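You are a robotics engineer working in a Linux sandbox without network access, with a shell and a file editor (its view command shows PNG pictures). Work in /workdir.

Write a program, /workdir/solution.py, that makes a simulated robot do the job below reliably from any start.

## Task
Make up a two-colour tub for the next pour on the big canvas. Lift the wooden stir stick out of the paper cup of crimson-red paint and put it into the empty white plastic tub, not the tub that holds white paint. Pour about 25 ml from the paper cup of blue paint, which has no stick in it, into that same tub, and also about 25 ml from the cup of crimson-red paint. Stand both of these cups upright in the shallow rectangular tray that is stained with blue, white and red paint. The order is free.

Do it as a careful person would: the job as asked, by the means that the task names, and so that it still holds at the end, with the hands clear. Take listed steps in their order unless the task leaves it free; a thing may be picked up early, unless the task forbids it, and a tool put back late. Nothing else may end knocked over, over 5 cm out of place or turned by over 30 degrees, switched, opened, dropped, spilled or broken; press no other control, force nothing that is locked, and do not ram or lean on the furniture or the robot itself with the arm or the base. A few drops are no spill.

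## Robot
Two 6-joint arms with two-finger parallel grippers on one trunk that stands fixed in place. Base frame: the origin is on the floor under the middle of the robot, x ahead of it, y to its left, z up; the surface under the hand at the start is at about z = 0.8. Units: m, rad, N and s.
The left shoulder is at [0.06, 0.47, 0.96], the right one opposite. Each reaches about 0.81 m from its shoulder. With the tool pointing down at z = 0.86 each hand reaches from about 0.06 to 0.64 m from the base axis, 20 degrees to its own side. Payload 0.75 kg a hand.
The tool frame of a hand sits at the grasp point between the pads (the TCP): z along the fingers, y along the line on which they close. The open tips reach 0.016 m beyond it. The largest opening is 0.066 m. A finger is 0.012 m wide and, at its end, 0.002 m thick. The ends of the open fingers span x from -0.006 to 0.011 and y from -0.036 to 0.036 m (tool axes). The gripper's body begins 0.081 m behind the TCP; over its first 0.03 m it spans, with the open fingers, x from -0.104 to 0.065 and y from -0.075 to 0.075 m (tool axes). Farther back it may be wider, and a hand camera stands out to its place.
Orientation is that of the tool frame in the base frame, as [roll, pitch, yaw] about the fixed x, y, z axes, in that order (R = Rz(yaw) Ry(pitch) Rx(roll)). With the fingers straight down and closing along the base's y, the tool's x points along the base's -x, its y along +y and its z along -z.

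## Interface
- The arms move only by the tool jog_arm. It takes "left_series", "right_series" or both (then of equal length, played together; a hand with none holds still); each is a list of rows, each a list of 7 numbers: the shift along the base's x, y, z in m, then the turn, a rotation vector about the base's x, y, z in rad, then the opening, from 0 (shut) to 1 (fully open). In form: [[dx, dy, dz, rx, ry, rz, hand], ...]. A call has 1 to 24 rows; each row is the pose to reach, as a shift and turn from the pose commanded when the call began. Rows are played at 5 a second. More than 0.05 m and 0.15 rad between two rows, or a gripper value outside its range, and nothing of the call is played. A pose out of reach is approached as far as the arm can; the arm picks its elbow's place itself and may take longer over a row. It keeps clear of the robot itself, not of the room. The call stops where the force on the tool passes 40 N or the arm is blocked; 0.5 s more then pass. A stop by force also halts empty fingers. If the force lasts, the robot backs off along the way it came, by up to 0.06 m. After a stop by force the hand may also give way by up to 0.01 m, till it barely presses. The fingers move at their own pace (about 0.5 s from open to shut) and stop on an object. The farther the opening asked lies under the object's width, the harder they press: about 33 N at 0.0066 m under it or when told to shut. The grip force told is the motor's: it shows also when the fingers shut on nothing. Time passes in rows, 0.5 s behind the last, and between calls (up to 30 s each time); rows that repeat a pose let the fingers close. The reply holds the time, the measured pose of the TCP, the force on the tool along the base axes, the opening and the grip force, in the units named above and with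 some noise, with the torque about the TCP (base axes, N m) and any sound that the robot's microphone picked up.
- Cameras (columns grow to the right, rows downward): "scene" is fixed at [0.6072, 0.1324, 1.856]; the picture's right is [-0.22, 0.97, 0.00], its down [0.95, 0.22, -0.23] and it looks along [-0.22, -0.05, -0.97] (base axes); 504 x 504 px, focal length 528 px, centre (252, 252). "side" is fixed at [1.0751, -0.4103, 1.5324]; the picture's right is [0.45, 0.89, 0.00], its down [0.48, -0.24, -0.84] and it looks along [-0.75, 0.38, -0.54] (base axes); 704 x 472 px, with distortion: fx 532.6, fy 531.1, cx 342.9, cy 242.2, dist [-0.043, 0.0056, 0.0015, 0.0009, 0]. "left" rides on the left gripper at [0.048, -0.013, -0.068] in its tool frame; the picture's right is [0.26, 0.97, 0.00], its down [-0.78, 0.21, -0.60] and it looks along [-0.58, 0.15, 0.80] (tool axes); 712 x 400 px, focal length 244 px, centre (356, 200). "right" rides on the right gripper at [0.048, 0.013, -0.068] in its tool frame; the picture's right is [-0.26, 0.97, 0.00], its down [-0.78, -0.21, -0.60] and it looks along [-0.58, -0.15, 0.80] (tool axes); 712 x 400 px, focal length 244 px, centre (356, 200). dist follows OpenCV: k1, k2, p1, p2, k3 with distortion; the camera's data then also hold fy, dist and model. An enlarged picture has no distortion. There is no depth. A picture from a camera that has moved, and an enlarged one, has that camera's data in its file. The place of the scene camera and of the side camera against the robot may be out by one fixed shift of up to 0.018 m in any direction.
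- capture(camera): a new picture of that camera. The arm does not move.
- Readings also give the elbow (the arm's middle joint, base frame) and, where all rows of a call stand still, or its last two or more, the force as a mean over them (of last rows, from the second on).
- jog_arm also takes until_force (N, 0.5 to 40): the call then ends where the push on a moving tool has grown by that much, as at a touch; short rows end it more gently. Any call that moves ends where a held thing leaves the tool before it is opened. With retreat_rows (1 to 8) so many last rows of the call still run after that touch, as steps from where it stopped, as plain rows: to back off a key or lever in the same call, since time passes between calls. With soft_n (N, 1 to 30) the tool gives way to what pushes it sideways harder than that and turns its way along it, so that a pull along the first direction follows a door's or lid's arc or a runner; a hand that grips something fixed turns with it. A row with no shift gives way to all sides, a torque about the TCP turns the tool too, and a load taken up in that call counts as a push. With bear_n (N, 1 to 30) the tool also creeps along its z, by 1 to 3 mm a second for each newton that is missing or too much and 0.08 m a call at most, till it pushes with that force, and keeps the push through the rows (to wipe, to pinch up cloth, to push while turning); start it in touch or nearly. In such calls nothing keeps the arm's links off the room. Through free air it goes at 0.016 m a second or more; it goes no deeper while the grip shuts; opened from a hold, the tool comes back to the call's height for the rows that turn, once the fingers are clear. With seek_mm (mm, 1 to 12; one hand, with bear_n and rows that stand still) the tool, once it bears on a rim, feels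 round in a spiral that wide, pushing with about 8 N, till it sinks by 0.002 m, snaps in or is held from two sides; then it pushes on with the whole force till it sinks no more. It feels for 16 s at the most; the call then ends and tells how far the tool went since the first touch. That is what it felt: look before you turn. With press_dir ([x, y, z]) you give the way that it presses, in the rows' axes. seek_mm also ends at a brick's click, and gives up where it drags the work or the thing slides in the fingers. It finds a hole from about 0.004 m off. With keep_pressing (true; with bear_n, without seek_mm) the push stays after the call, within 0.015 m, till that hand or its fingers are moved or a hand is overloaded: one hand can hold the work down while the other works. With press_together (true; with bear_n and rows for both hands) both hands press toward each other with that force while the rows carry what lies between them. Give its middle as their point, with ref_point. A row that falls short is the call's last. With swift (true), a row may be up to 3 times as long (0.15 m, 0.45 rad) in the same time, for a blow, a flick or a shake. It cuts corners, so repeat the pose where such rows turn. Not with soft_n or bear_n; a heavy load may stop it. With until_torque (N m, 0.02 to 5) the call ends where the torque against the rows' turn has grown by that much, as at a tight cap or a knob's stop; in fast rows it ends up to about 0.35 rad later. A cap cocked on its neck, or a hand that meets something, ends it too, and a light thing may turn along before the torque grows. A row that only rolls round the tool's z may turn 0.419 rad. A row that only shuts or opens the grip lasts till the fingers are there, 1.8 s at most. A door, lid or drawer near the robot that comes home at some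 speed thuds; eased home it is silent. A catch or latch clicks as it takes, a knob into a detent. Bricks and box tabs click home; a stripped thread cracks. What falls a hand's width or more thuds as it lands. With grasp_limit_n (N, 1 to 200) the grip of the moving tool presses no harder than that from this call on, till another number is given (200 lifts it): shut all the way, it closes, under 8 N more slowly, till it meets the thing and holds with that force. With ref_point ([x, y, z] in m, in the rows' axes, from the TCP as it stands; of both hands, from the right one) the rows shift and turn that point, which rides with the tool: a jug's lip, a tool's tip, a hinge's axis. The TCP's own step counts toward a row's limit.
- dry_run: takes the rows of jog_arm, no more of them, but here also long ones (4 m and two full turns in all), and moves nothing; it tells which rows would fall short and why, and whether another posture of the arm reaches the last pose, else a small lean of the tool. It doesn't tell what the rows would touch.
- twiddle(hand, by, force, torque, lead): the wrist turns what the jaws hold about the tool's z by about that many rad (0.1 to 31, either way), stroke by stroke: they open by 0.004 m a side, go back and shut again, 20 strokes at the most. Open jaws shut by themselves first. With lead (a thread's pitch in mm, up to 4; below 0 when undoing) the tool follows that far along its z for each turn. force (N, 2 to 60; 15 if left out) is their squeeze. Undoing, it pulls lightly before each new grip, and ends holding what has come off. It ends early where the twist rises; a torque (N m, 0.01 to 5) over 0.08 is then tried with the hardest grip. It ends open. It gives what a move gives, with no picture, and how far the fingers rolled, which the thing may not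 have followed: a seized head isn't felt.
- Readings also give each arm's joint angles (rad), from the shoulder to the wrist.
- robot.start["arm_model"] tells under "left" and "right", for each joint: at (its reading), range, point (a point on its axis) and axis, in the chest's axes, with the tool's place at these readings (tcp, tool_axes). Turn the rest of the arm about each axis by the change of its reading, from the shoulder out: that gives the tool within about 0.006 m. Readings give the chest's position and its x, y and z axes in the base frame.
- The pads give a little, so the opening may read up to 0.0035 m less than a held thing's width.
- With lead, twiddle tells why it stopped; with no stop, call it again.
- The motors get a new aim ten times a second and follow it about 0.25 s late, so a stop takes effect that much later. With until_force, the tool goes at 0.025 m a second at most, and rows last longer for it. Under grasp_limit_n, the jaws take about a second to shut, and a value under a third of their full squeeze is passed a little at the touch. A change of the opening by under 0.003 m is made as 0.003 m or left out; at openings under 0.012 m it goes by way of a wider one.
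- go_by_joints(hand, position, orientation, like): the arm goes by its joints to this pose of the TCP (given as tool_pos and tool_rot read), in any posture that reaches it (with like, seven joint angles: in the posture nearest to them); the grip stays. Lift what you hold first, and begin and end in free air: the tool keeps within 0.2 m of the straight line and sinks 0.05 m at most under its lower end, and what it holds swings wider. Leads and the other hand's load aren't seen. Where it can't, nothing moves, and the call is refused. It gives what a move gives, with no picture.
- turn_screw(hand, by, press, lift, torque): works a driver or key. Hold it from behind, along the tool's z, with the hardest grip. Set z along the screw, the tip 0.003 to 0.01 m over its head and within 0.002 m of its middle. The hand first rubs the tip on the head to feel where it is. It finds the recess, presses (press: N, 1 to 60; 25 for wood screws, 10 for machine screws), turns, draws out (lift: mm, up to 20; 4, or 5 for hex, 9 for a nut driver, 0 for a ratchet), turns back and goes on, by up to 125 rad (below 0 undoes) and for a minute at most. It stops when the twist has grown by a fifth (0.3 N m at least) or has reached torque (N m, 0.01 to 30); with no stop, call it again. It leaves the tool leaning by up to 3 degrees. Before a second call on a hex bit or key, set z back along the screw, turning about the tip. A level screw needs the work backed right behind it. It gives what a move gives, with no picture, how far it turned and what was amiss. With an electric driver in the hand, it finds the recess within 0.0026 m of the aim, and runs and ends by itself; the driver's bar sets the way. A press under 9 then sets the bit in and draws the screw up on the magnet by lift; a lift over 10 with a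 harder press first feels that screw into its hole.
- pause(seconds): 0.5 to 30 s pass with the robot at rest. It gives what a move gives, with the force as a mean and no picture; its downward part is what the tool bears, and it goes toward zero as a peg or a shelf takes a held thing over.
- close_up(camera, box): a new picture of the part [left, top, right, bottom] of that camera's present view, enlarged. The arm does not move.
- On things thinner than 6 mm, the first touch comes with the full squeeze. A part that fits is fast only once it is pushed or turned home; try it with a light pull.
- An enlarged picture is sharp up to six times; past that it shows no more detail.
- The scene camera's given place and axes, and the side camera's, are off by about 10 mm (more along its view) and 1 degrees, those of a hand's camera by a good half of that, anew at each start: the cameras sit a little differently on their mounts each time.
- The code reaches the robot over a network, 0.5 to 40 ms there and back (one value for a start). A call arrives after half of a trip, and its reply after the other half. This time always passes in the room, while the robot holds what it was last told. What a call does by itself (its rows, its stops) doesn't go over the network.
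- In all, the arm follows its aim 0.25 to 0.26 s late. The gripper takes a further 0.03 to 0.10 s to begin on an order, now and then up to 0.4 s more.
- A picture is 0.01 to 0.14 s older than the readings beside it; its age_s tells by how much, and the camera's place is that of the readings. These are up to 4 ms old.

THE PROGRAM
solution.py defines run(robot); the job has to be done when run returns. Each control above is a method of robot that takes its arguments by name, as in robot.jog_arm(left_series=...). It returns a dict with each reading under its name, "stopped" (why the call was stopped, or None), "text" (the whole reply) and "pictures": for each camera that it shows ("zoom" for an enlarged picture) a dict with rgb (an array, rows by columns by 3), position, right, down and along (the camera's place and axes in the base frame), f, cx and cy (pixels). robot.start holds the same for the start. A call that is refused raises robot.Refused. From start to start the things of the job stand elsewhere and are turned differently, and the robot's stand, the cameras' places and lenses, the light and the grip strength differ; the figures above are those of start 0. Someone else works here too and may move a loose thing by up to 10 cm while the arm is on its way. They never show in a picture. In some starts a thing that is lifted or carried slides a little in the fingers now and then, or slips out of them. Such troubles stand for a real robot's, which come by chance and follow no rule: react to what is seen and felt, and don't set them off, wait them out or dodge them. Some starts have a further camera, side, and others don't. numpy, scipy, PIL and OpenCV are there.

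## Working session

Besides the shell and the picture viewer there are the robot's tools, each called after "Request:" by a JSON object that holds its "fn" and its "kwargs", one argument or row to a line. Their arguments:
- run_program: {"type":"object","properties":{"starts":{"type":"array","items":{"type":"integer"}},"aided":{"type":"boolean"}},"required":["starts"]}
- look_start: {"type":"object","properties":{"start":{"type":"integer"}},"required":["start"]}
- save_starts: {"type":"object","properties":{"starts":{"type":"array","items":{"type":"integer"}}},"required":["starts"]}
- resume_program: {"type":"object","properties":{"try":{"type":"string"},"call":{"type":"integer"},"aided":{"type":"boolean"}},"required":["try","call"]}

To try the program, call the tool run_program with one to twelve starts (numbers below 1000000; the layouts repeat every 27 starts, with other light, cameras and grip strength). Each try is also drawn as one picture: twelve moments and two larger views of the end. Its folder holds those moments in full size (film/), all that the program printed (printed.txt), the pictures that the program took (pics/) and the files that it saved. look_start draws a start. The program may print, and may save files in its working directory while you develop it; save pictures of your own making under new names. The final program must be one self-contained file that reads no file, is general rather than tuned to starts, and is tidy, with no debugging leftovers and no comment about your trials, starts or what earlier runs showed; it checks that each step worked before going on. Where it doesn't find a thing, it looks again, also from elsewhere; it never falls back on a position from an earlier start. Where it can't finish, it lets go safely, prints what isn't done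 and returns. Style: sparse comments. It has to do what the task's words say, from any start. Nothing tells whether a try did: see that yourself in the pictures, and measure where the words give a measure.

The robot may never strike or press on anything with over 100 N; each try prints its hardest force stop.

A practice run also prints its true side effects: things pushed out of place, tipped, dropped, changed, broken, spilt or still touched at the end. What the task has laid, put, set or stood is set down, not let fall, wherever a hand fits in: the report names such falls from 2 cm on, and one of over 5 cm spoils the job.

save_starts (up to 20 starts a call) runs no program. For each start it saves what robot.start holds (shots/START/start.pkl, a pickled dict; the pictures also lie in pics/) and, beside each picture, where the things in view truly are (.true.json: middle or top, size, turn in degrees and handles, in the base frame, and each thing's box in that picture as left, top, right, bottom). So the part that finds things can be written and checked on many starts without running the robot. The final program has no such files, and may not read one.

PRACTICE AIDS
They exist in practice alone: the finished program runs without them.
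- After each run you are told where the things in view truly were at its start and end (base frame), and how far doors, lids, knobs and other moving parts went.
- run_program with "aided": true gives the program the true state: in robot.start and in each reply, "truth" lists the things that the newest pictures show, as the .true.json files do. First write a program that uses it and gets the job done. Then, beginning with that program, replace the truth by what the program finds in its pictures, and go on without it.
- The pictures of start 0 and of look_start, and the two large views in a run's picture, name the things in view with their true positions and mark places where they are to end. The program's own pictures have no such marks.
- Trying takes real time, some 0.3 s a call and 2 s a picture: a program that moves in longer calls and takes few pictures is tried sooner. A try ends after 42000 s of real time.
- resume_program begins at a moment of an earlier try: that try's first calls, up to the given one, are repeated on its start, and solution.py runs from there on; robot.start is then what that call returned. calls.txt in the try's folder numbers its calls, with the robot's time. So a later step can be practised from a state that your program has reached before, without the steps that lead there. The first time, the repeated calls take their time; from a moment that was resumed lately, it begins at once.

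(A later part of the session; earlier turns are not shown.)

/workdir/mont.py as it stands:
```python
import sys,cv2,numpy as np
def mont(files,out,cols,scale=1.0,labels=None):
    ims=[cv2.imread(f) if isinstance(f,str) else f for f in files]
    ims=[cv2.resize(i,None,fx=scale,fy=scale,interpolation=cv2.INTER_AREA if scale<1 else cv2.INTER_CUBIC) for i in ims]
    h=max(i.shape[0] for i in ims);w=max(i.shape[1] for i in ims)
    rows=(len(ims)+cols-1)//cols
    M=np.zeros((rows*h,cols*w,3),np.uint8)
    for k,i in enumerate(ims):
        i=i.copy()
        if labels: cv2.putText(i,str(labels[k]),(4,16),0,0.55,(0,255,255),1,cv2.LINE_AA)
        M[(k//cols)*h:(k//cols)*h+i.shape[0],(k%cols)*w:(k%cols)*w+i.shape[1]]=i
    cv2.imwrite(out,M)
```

View /workdir/m1.png

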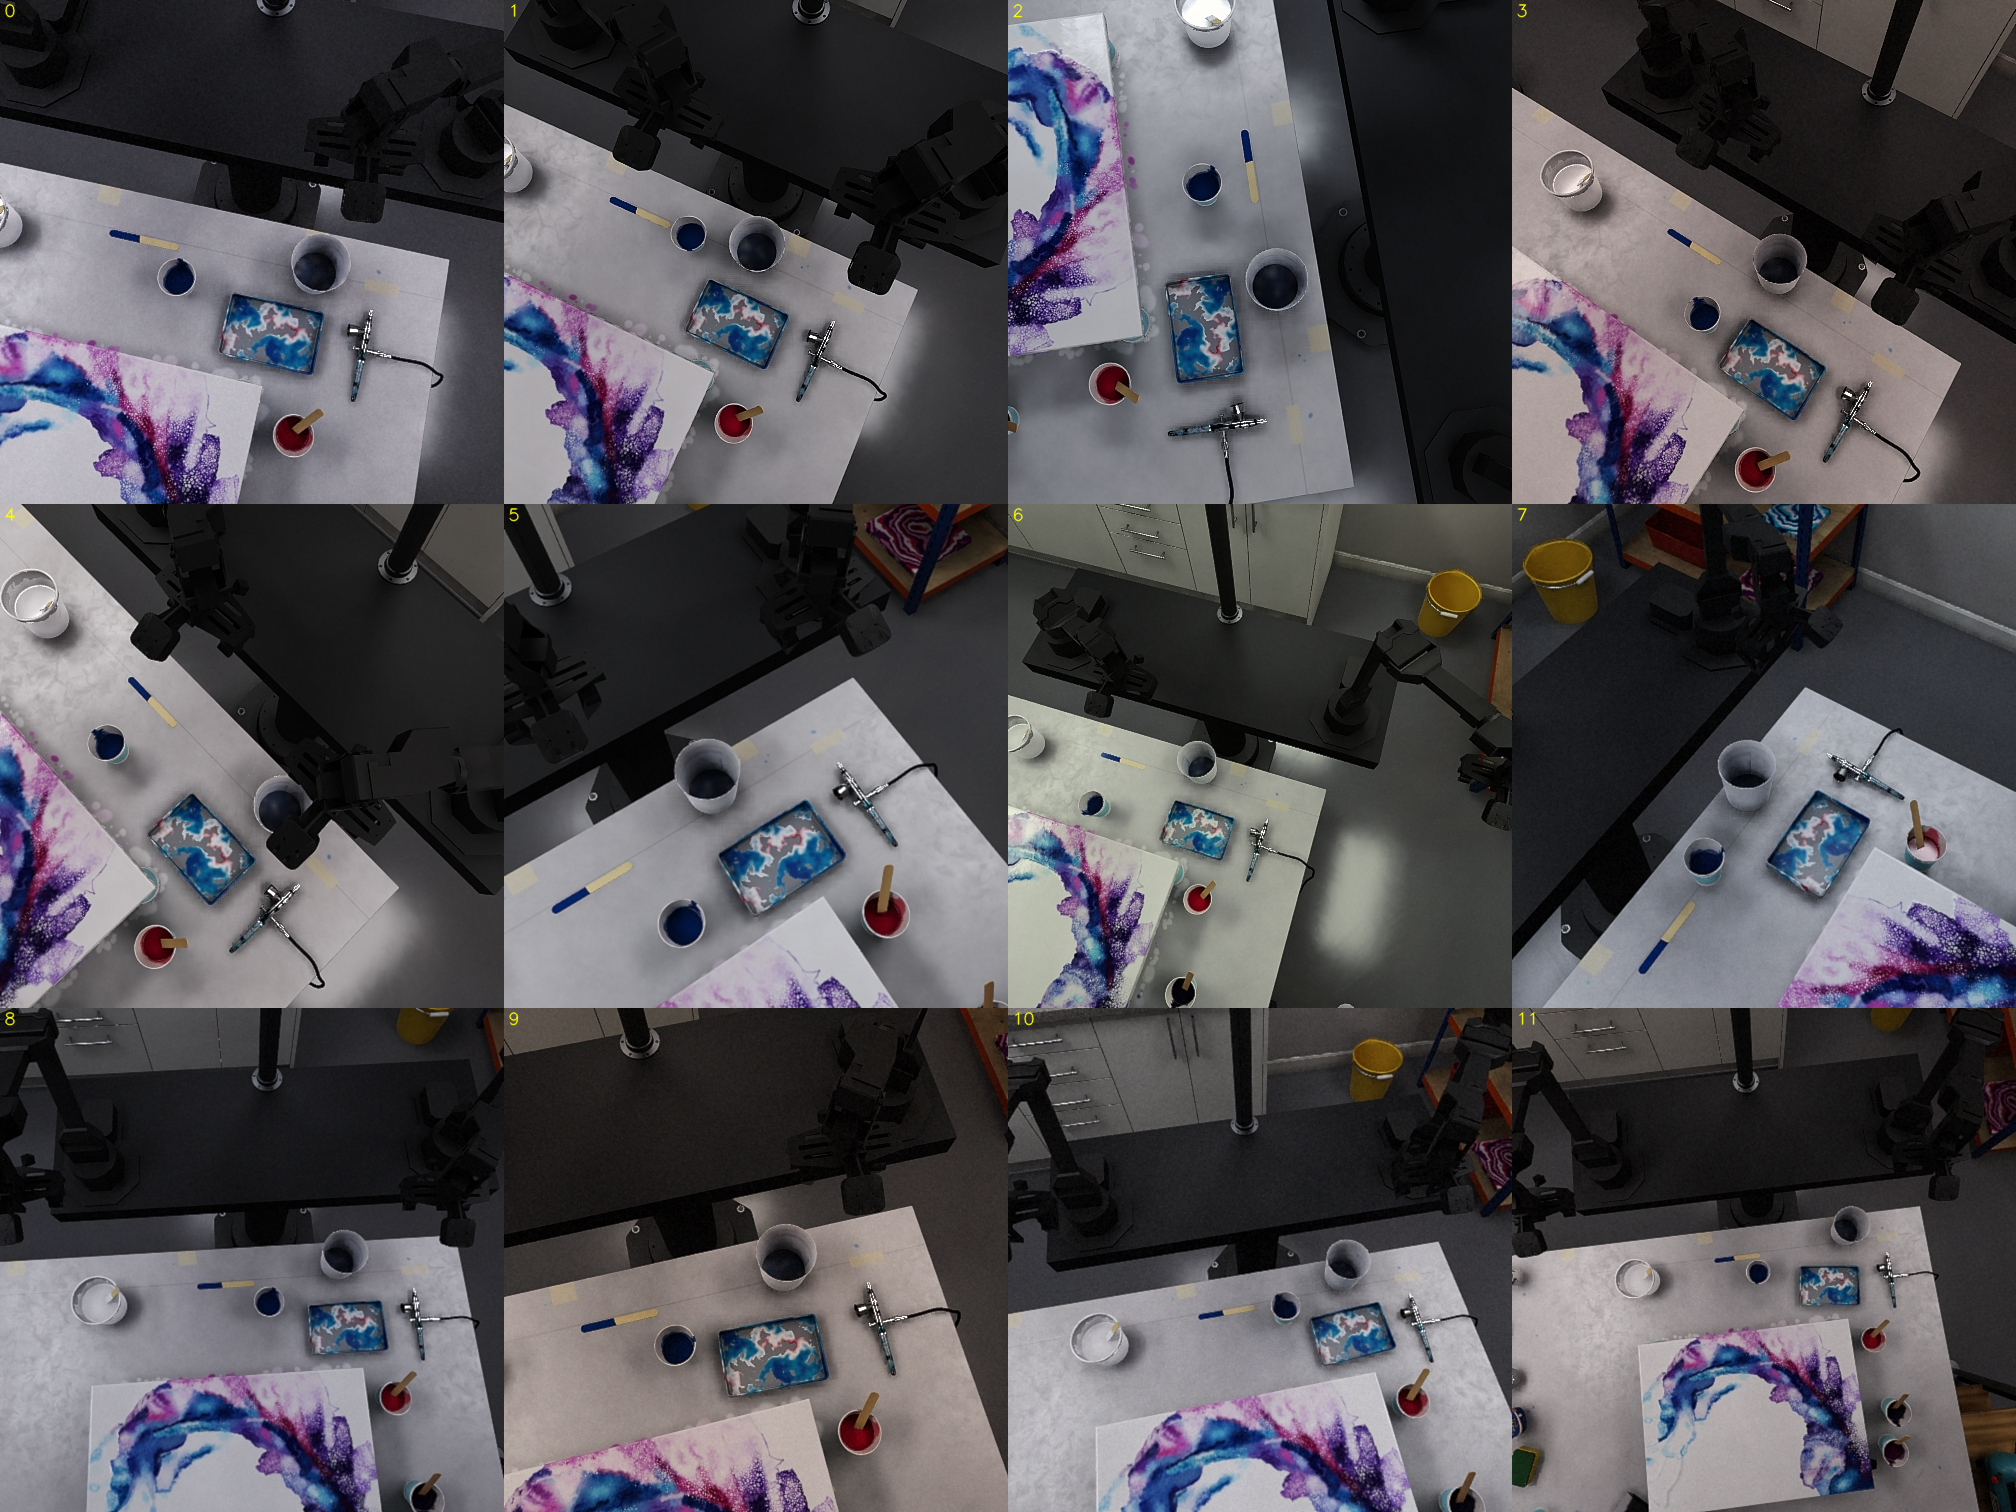

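View /workdir/m2.png

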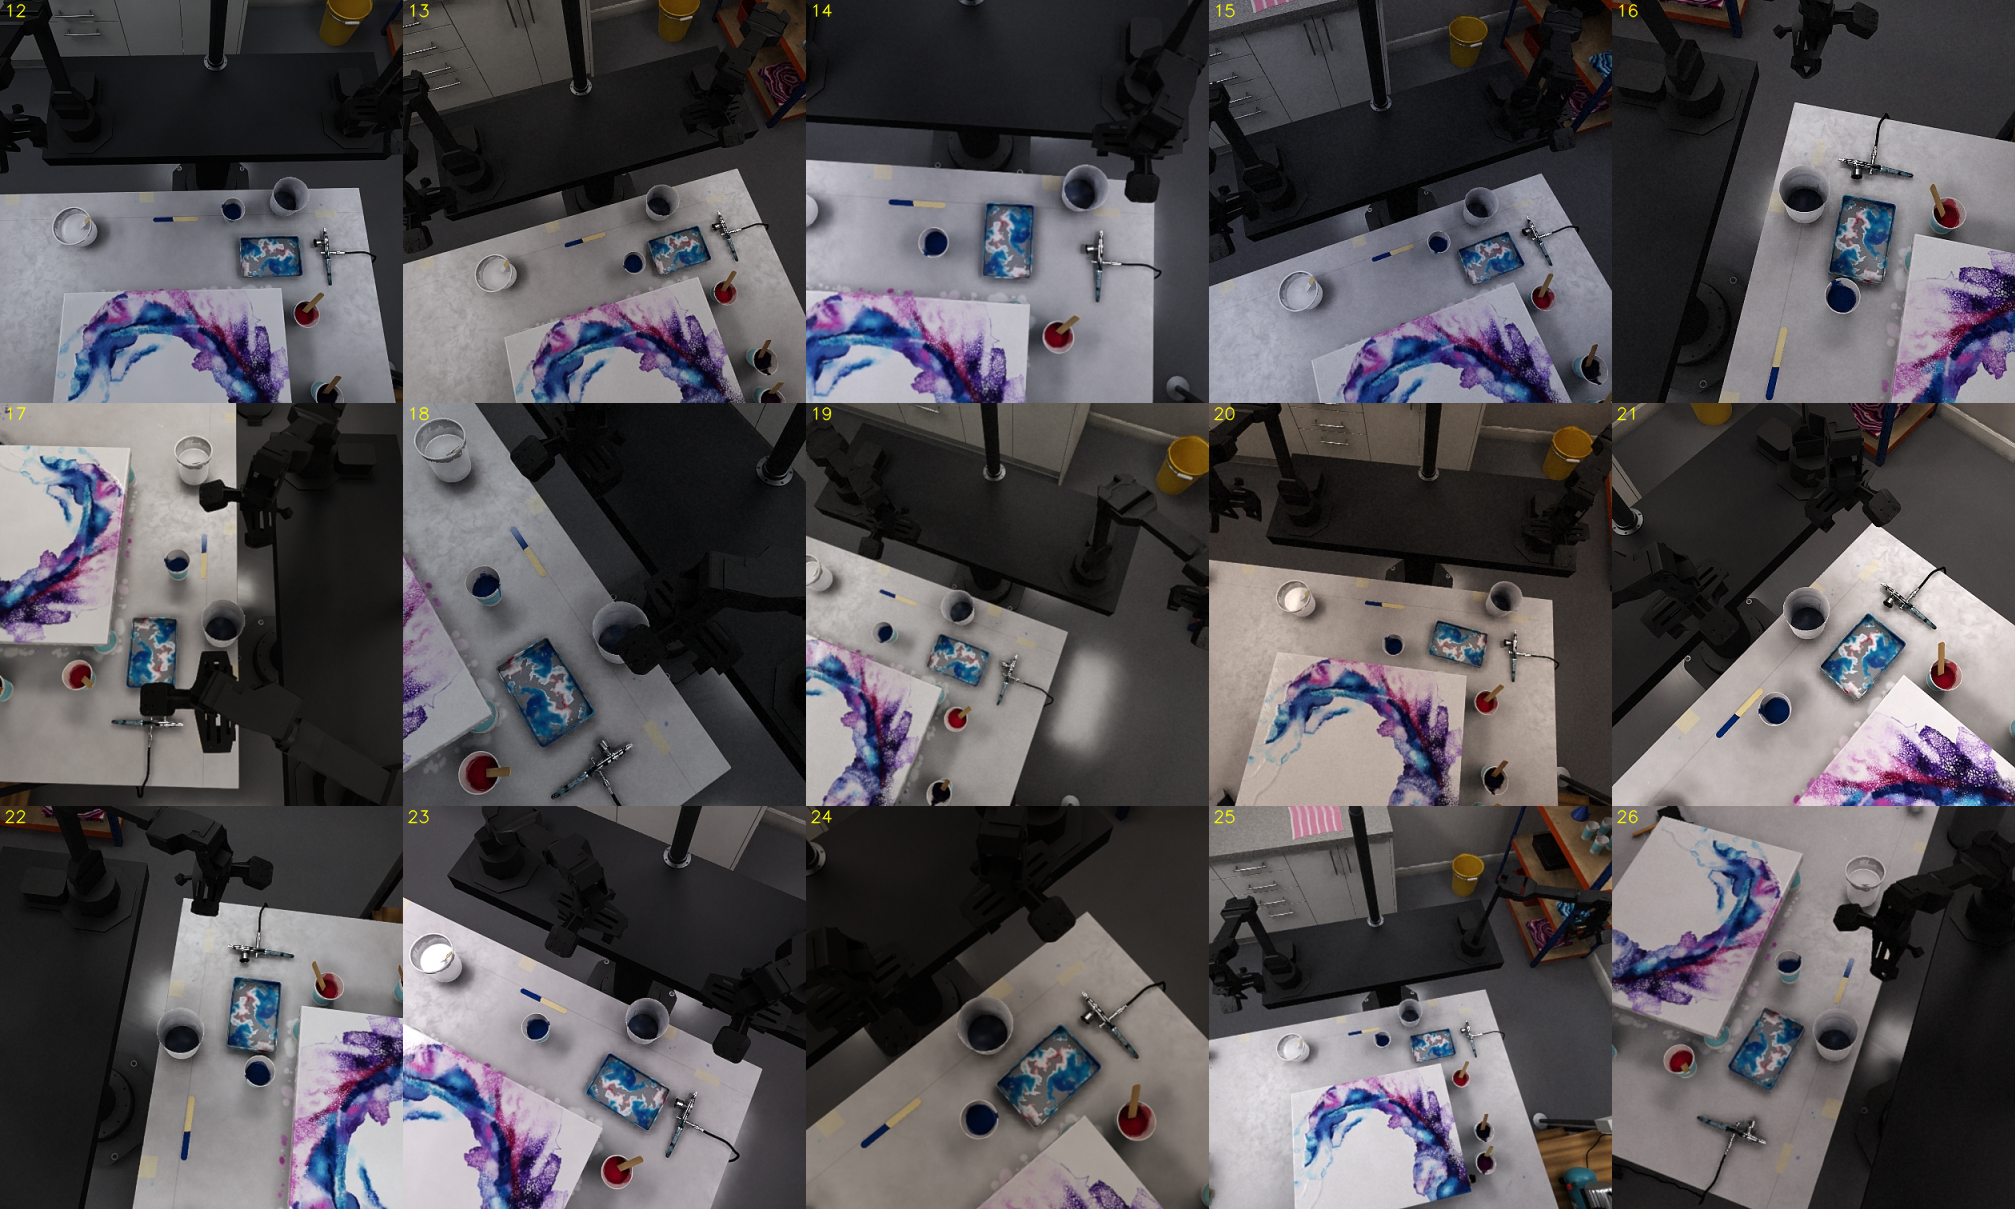

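```bash
cd /workdir; python3 -c "
from mont import *
mont([f'shots/{s}/pics/000_side.png' for s in range(12)],'m1.png',3,0.9,list(range(12)))
"
cat > solution.py <<'E'
import numpy as np, json
def proj(p,X):
    d=np.array(X)-p['position']; z=d@p['along']
    return p['cx']+p['f']*(d@p['right'])/z, p['cy']+p['f']*(d@p['down'])/z, z
def run(robot):
    T={t['name']:t for t in robot.start['truth']} if isinstance(robot.start['truth'],list) else robot.start['truth']
    print(robot.start['truth'])
    print([a for a in dir(robot)])
    for cam in ['scene','side']:
        p=robot.start['pictures'][cam]
        for n in ['magenta paint cup','blue paint cup','used mixing tub','drip tray']:
            u,v,z=proj(p,T[n]['centre'])
            h=0.085*p['f']/z
            if n=='drip tray': h*=1.5
            try:
                r=robot.close_up(camera=cam,box=[int(u-h),int(v-h),int(u+h),int(v+h)])
                print(r['text'], {k:(x if k!='rgb' else x.shape) for k,x in r['pictures']['zoom'].items()})
            except robot.Refused as e: print(e)
    r=robot.dry_run(left_series=[[0.4,0,-0.2,0,0,0,1],[0.5,0,-0.3,0,-1,0,1]])
    print(r)
    r=robot.jog_arm(left_series=[[0.03,0,0,0,0,0,1],[0.06,0,0,0,0,0,1]])
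    print({k:v for k,v in r.items() if k not in('pictures','truth')}, list(r['pictures']))
E
```

```text
(no output)
```

View /workdir/m1.png

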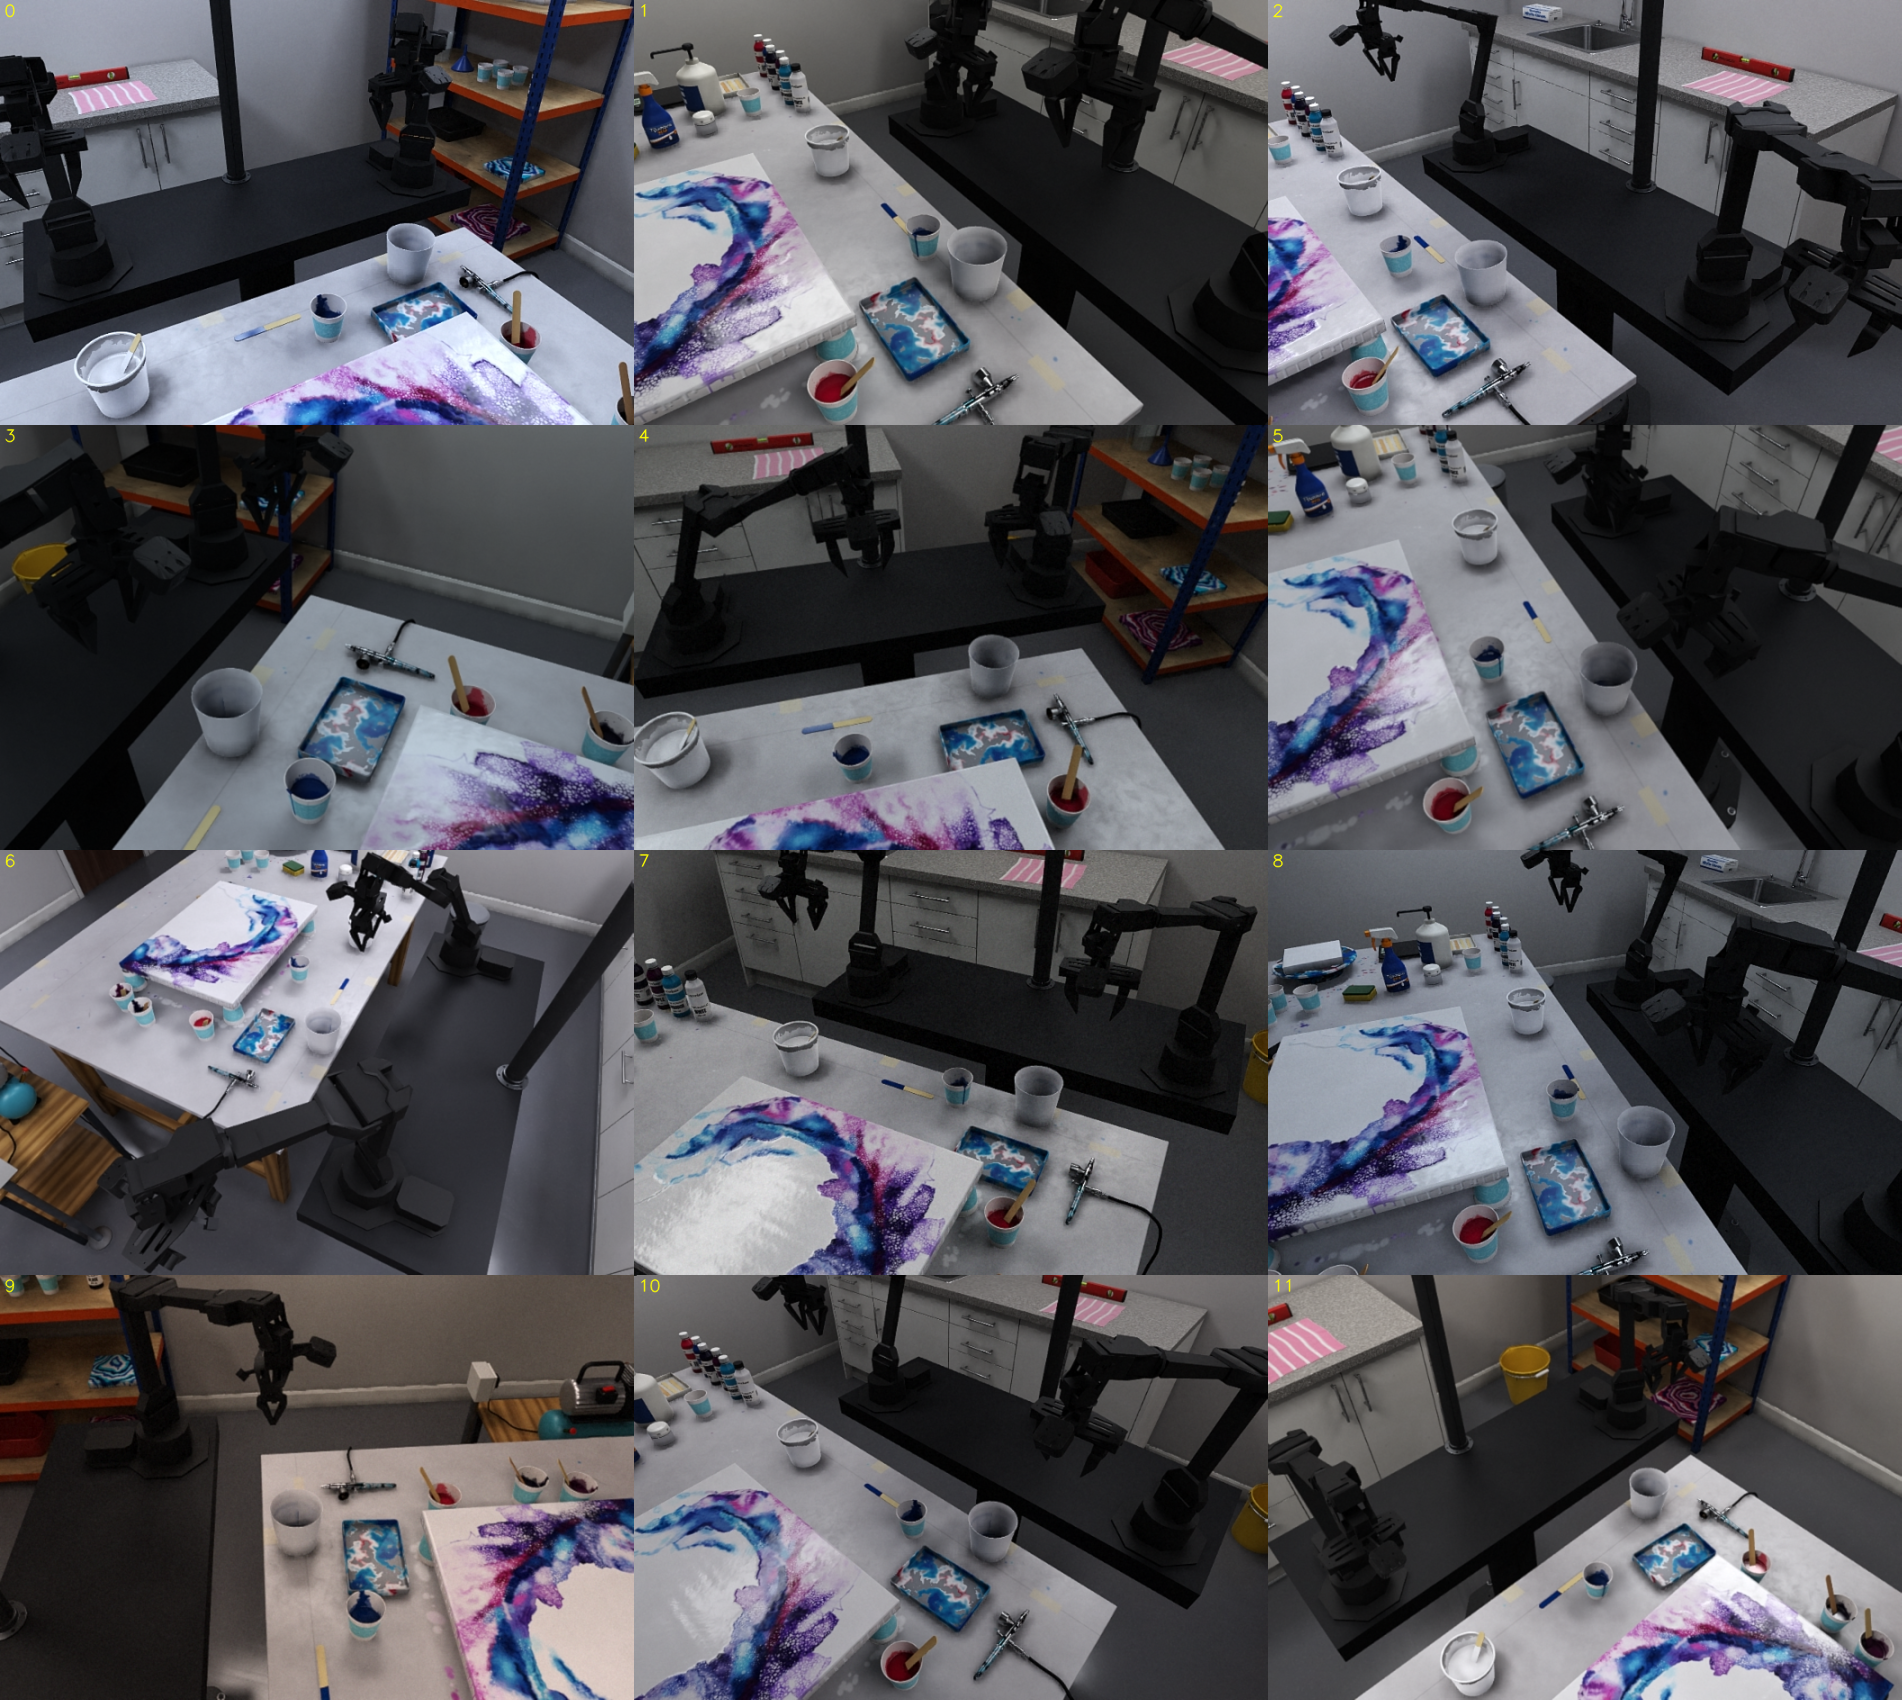

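Request:
{"fn": "run_program", "kwargs": {
  "starts": [0],
  "aided": true
}}

```text
start 0: the program ran to its end; ended at 1 s after 10 calls; force stops 0; side effects: none; picture: runs/003_start0/film.png
truly, at the start (base frame, m): magenta stir stick middle [0.675, 0.238, 0.867], turned 148.0 degrees; used mixing tub middle [0.38, 0.211, 0.854], turned -11.0 degrees; blue paint cup middle [0.462, -0.049, 0.839], turned -48.0 degrees; drip tray middle [0.52, 0.15, 0.811], turned 90.0 degrees; magenta paint cup middle [0.693, 0.227, 0.839], turned 90.0 degrees; white stir stick middle [0.427, -0.441, 0.861], turned 109.0 degrees; white paint tub middle [0.43, -0.45, 0.854], turned 90.0 degrees; airbrush trigger middle [0.512, 0.315, 0.811], slid to -0.0 (shut 0.0, open 0.003); airbrush middle [0.522, 0.342, 0.808], turned 179.0 degrees
truly, at the end (base frame, m): magenta stir stick middle [0.675, 0.238, 0.867], turned 148.0 degrees; used mixing tub middle [0.38, 0.211, 0.854], turned -11.0 degrees; blue paint cup middle [0.462, -0.049, 0.839], turned -48.0 degrees; drip tray middle [0.52, 0.15, 0.811], turned 90.0 degrees; magenta paint cup middle [0.693, 0.227, 0.839], turned 90.0 degrees; white stir stick middle [0.427, -0.441, 0.861], turned 109.0 degrees; white paint tub middle [0.43, -0.45, 0.854], turned 90.0 degrees; airbrush trigger middle [0.512, 0.315, 0.811], slid to -0.0 (shut 0.0, open 0.003); airbrush middle [0.522, 0.342, 0.808], turned 179.0 degrees; upturned paper cup middle [0.654, 0.122, 0.839], turned -50.0 degrees
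truly, parts that move: airbrush trigger slides from 0 (shut) to 3 (open) mm: -0 at the start, -0 to -0 on the way, -0 at the end
822]}, {'name': 'magenta paint cup', 'centre': [0.693, 0.227, 0.839], 'size': [0.07, 0.069, 0.078], 'yaw': 90.0, 'tilt': 0, 'foot_top_z': [0.8, 0.878]}, {'name': 'white stir stick', 'centre': [0.427, -0.441, 0.861], 'size': [0.15, 0.015, 0.002], 'yaw': 109.0, 'tilt': 49, 'foot_top_z': [0.804, 0.919]}, {'name': 'white paint tub', 'centre': [0.43, -0.45, 0.854], 'size': [0.11, 0.107, 0.108], 'yaw': 90.0, 'tilt': 0, 'foot_top_z': [0.8, 0.908]}, {'name': 'airbrush trigger', 'centre': [0.512, 0.315, 0.811], 'handles': [[0.512, 0.311, 0.811]], 'moves': 'slides', 'axis': [0.01, 1.0, -0.08], 'now': -0.0, 'shut_open': [0.0, 0.003]}, {'name': 'airbrush', 'centre': [0.522, 0.342, 0.808], 'size': [0.182, 0.093, 0.028], 'yaw': 179.0, 'tilt': 5, 'foot_top_z': [0.787, 0.83]}], 'pictures': {}}
{'stopped': None, 'text': "t: 1.2\nleft_tool_pos: [0.3475, 0.2061, 1.1525]\nleft_tool_rot: [3.138, 0.0, -3.142]\nleft_contact_force: [-14.4, 12.4, -14.7]\nleft_wrist_torque: [-0.24, -0.21, 0.06]\nleft_gripper_width: 0.0661\nleft_finger_force: 0.1\nleft_joint angles: [0.744, 0.173, 0.0, 1.033, -0.002, 1.937, 0.742]\nleft_elbow: [0.141, 0.3949, 1.2451]\nright_tool_pos: [0.3006, -0.47, 1.1586]\nright_tool_rot: [3.141, -0.005, -3.138]\nright_contact_force: [-0.9, 1.6, -2.4]\nright_wrist_torque: [-0.11, -0.24, -0.07]\nright_gripper_width: 0.0661\nright_finger_force: 0.1\nright_joint angles: [0.0, -0.335, 0.0, 1.583, 0.0, 1.901, -0.003]\nright_elbow: [0.017, -0.4701, 1.2632]\nleft joints allow a turn about the tool's z of: [3.665, -2.269]\nchest position: [-0.0001, 0.0, 0.96]\nchest axes: [[1.0, 0.0, 0.0], [0.0, 1.0, 0.0], [0.0, 0.0, 1.0]]", 't': 1.2, 'left_tool_pos': [0.3475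, 0.2061, 1.1525], 'left_tool_rot': [3.138, 0.0, -3.142], 'left_contact_force': [-14.4, 12.4, -14.7], 'left_wrist_torque': [-0.24, -0.21, 0.06], 'left_gripper_width': 0.0661, 'left_finger_force': 0.1, 'left_joint angles': [0.744, 0.173, 0.0, 1.033, -0.002, 1.937, 0.742], 'left_elbow': [0.141, 0.3949, 1.2451], 'right_tool_pos': [0.3006, -0.47, 1.1586], 'right_tool_rot': [3.141, -0.005, -3.138], 'right_contact_force': [-0.9, 1.6, -2.4], 'right_wrist_torque': [-0.11, -0.24, -0.07], 'right_gripper_width': 0.0661, 'right_finger_force': 0.1, 'right_joint angles': [0.0, -0.335, 0.0, 1.583, 0.0, 1.901, -0.003], 'right_elbow': [0.017, -0.4701, 1.2632], "left joints allow a turn about the tool's z of": [3.665, -2.269], 'chest position': [-0.0001, 0.0, 0.96], 'chest axes': [[1.0, 0.0, 0.0], [0.0, 1.0, 0.0], [0.0, 0.0, 1.0]]} []
```

```bash
cd /workdir; ls runs/003_start0 runs/003_start0/*; cat runs/003_start0/calls.txt; cut -c1-700 runs/003_start0/printed.txt; python3 -c "
from mont import *
import glob
f=sorted(glob.glob('runs/003_start0/pics/*zoom*.png'));print([cv2.imread(x).shape for x in f])
mont(f,'m1.png',4,0.9)
"
```

```text
runs/003_start0/calls.txt
runs/003_start0/film.png
runs/003_start0/printed.txt
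runs/003_start0/solution.py

runs/003_start0:
calls.txt
film
film.png
pics
printed.txt
solution.py

runs/003_start0/film:
00_0s.png
01_0s.png
02_0s.png
03_0s.png
04_0s.png
05_0s.png
06_1s.png
07_1s.png
08_1s.png
09_1s.png
10_1s.png
11_1s.png

runs/003_start0/pics:
000_left.json
000_left.png
000_right.json
000_right.png
000_scene.json
000_scene.png
000_side.json
000_side.png
001_zoom.json
001_zoom.png
002_zoom.json
002_zoom.png
003_zoom.json
003_zoom.png
004_zoom.json
004_zoom.png
005_zoom.json
005_zoom.png
006_zoom.json
006_zoom.png
007_zoom.json
007_zoom.png
008_zoom.json
008_zoom.png
1 0.1 s close_up
2 0.1 s close_up
3 0.1 s close_up
4 0.1 s close_up
5 0.1 s close_up
6 0.2 s close_up
7 0.2 s close_up
8 0.2 s close_up
9 0.2 s dry_run
10 1.2 s jog_arm
[{'name': 'magenta stir stick', 'centre': [0.675, 0.238, 0.867], 'size': [0.15, 0.015, 0.002], 'yaw': 148.0, 'tilt': 55, 'foot_top_z': [0.805, 0.928]}, {'name': 'used mixing tub', 'centre': [0.38, 0.211, 0.854], 'size': [0.11, 0.107, 0.108], 'yaw': -11.0, 'tilt': 0, 'foot_top_z': [0.8, 0.908]}, {'name': 'blue paint cup', 'centre': [0.462, -0.049, 0.839], 'size': [0.07, 0.069, 0.078], 'yaw': -48.0, 'tilt': 0, 'foot_top_z': [0.8, 0.878]}, {'name': 'drip tray', 'centre': [0.52, 0.15, 0.811], 'size': [0.19, 0.125, 0.022], 'yaw': 90.0, 'tilt': 0, 'foot_top_z': [0.8, 0.822]}, {'name': 'magenta paint cup', 'centre': [0.693, 0.227, 0.839], 'size': [0.07, 0.069, 0.078], 'yaw': 90.0, 'tilt': 0, 'foot_
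['Refused', '__class__', '__delattr__', '__dict__', '__dir__', '__doc__', '__eq__', '__firstlineno__', '__format__', '__ge__', '__getattr__', '__getattribute__', '__getstate__', '__gt__', '__hash__', '__init__', '__init_subclass__', '__le__', '__lt__', '__module__', '__ne__', '__new__', '__reduce__', '__reduce_ex__', '__repr__', '__setattr__', '__sizeof__', '__static_attributes__', '__str__', '__subclasshook__', '__weakref__', '_answer', '_n', 'start']
5.42 times; it has an f, cx and cy of its own {'position': array([0.6072, 0.1324, 1.856 ]), 'right': array([-0.2236,  0.9747,  0.    ]), 'down': array([ 0.9487,  0.2176, -0.2294]), 'along': array([-0.2236, -0.0513, -0.9733]), 'f': 2861.3, 'cx': 37.9, 'cy': -737.0, 'age_s': 0.033, 'rgb': (504, 504, 3)}
5.79 times; it has an f, cx and cy of its own {'position': array([0.6072, 0.1324, 1.856 ]), 'right': array([-0.2236,  0.9747,  0.    ]), 'down': array([ 0.9487,  0.2176, -0.2294]), 'along': array([-0.2236, -0.0513, -0.9733]), 'f': 3058.7, 'cx': 683.6, 'cy': 86.9, 'age_s': 0.02, 'rgb': (504, 504, 3)}
5.73 times; it has an f, cx and cy of its own {'position': array([0.6072, 0.1324, 1.856 ]), 'right': array([-0.2236,  0.9747,  0.    ]), 'down': array([ 0.9487,  0.2176, -0.2294]), 'along': array([-0.2236, -0.0513, -0.9733]), 'f': 3023.9, 'cx': -120.3, 'cy': 160.4, 'age_s': 0.04, 'rgb': (504, 504, 3)}
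3.88 times; it has an f, cx and cy of its own {'position': array([0.6072, 0.1324, 1.856 ]), 'right': array([-0.2236,  0.9747,  0.    ]), 'down': array([ 0.9487,  0.2176, -0.2294]), 'along': array([-0.2236, -0.0513, -0.9733]), 'f': 2047.0, 'cx': 182.2, 'cy': -62.0, 'age_s': 0.026, 'rgb': (504, 504, 3)}
4.61 times; it has an f, cx and cy of its own {'position': array([ 1.0751, -0.4103,  1.5324]), 'right': array([0.4501, 0.893 , 0.    ]), 'down': array([ 0.4792, -0.2416, -0.8438]), 'along': array([-0.7535,  0.3798, -0.5367]), 'f': 2457.0, 'cx': -739.9, 'cy': -445.1, 'age_s': 0.021, 'rgb': (474, 704, 3)}
5.05 times; it has an f, cx and cy of its own {'position': array([ 1.0751, -0.4103,  1.5324]), 'right': array([0.4501, 0.893 , 0.    ]), 'down': array([ 0.4792, -0.2416, -0.8438]), 'along': array([-0.7535,  0.3798, -0.5367]), 'f': 2691.2, 'cx': 224.9, 'cy': -328.4, 'age_s': 0.018, 'rgb': (474, 704, 3)}
5.88 times; it has an f, cx and cy of its own {'position': array([ 1.0751, -0.4103,  1.5324]), 'right': array([0.4501, 0.893 , 0.    ]), 'down': array([ 0.4792, -0.2416, -0.8438]), 'along': array([-0.7535,  0.3798, -0.5367]), 'f': 3131.7, 'cx': -320.7, 'cy': -10.1, 'age_s': 0.048, 'rgb': (474, 704, 3)}
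3.49 times; it has an f, cx and cy of its own {'position': array([ 1.0751, -0.4103,  1.5324]), 'right': array([0.4501, 0.893 , 0.    ]), 'down': array([ 0.4792, -0.2416, -0.8438]), 'along': array([-0.7535,  0.3798, -0.5367]), 'f': 1858.2, 'cx': -106.6, 'cy': -142.8, 'age_s': 0.035, 'rgb': (474, 704, 3)}
{'stopped': None, 'text': 'left hand would fall short: row 1, 2 (row 1: the arm is stretched; short by 0.173 m and 0.0 rad; no clear posture reaches the last pose from here)', 'left hand would fall short': 'row 1, 2 (row 1: the arm is stretched; short by 0.173 m and 0.0 rad; no clear posture reaches the last pose from here)', 'truth': [{'name': 'magenta stir stick', 'centre': [0.675, 0.238, 0.867], 'size': [0.15, 0.015, 0.002], 'yaw': 148.0, 'tilt': 55, 'foot_top_z': [0.805, 0.928]}, {'name': 'used mixing tub', 'centre': [0.38, 0.211, 0.854], 'size': [0.11, 0.107, 0.108], 'yaw': -11.0, 'tilt': 0, 'foot_top_z': [0.8, 0.908]}, {'name': 'blue paint cup', 'centre': [0.462, -0.049, 0.839], 'size'
{'stopped': None, 'text': "t: 1.2\nleft_tool_pos: [0.3475, 0.2061, 1.1525]\nleft_tool_rot: [3.138, 0.0, -3.142]\nleft_contact_force: [-14.4, 12.4, -14.7]\nleft_wrist_torque: [-0.24, -0.21, 0.06]\nleft_gripper_width: 0.0661\nleft_finger_force: 0.1\nleft_joint angles: [0.744, 0.173, 0.0, 1.033, -0.002, 1.937, 0.742]\nleft_elbow: [0.141, 0.3949, 1.2451]\nright_tool_pos: [0.3006, -0.47, 1.1586]\nright_tool_rot: [3.141, -0.005, -3.138]\nright_contact_force: [-0.9, 1.6, -2.4]\nright_wrist_torque: [-0.11, -0.24, -0.07]\nright_gripper_width: 0.0661\nright_finger_force: 0.1\nright_joint angles: [0.0, -0.335, 0.0, 1.583, 0.0, 1.901, -0.003]\nright_elbow: [0.017, -0.4701, 1.2632]\nleft joints allow a t
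[(504, 504, 3), (504, 504, 3), (504, 504, 3), (504, 504, 3), (474, 704, 3), (474, 704, 3), (474, 704, 3), (474, 704, 3)]
```

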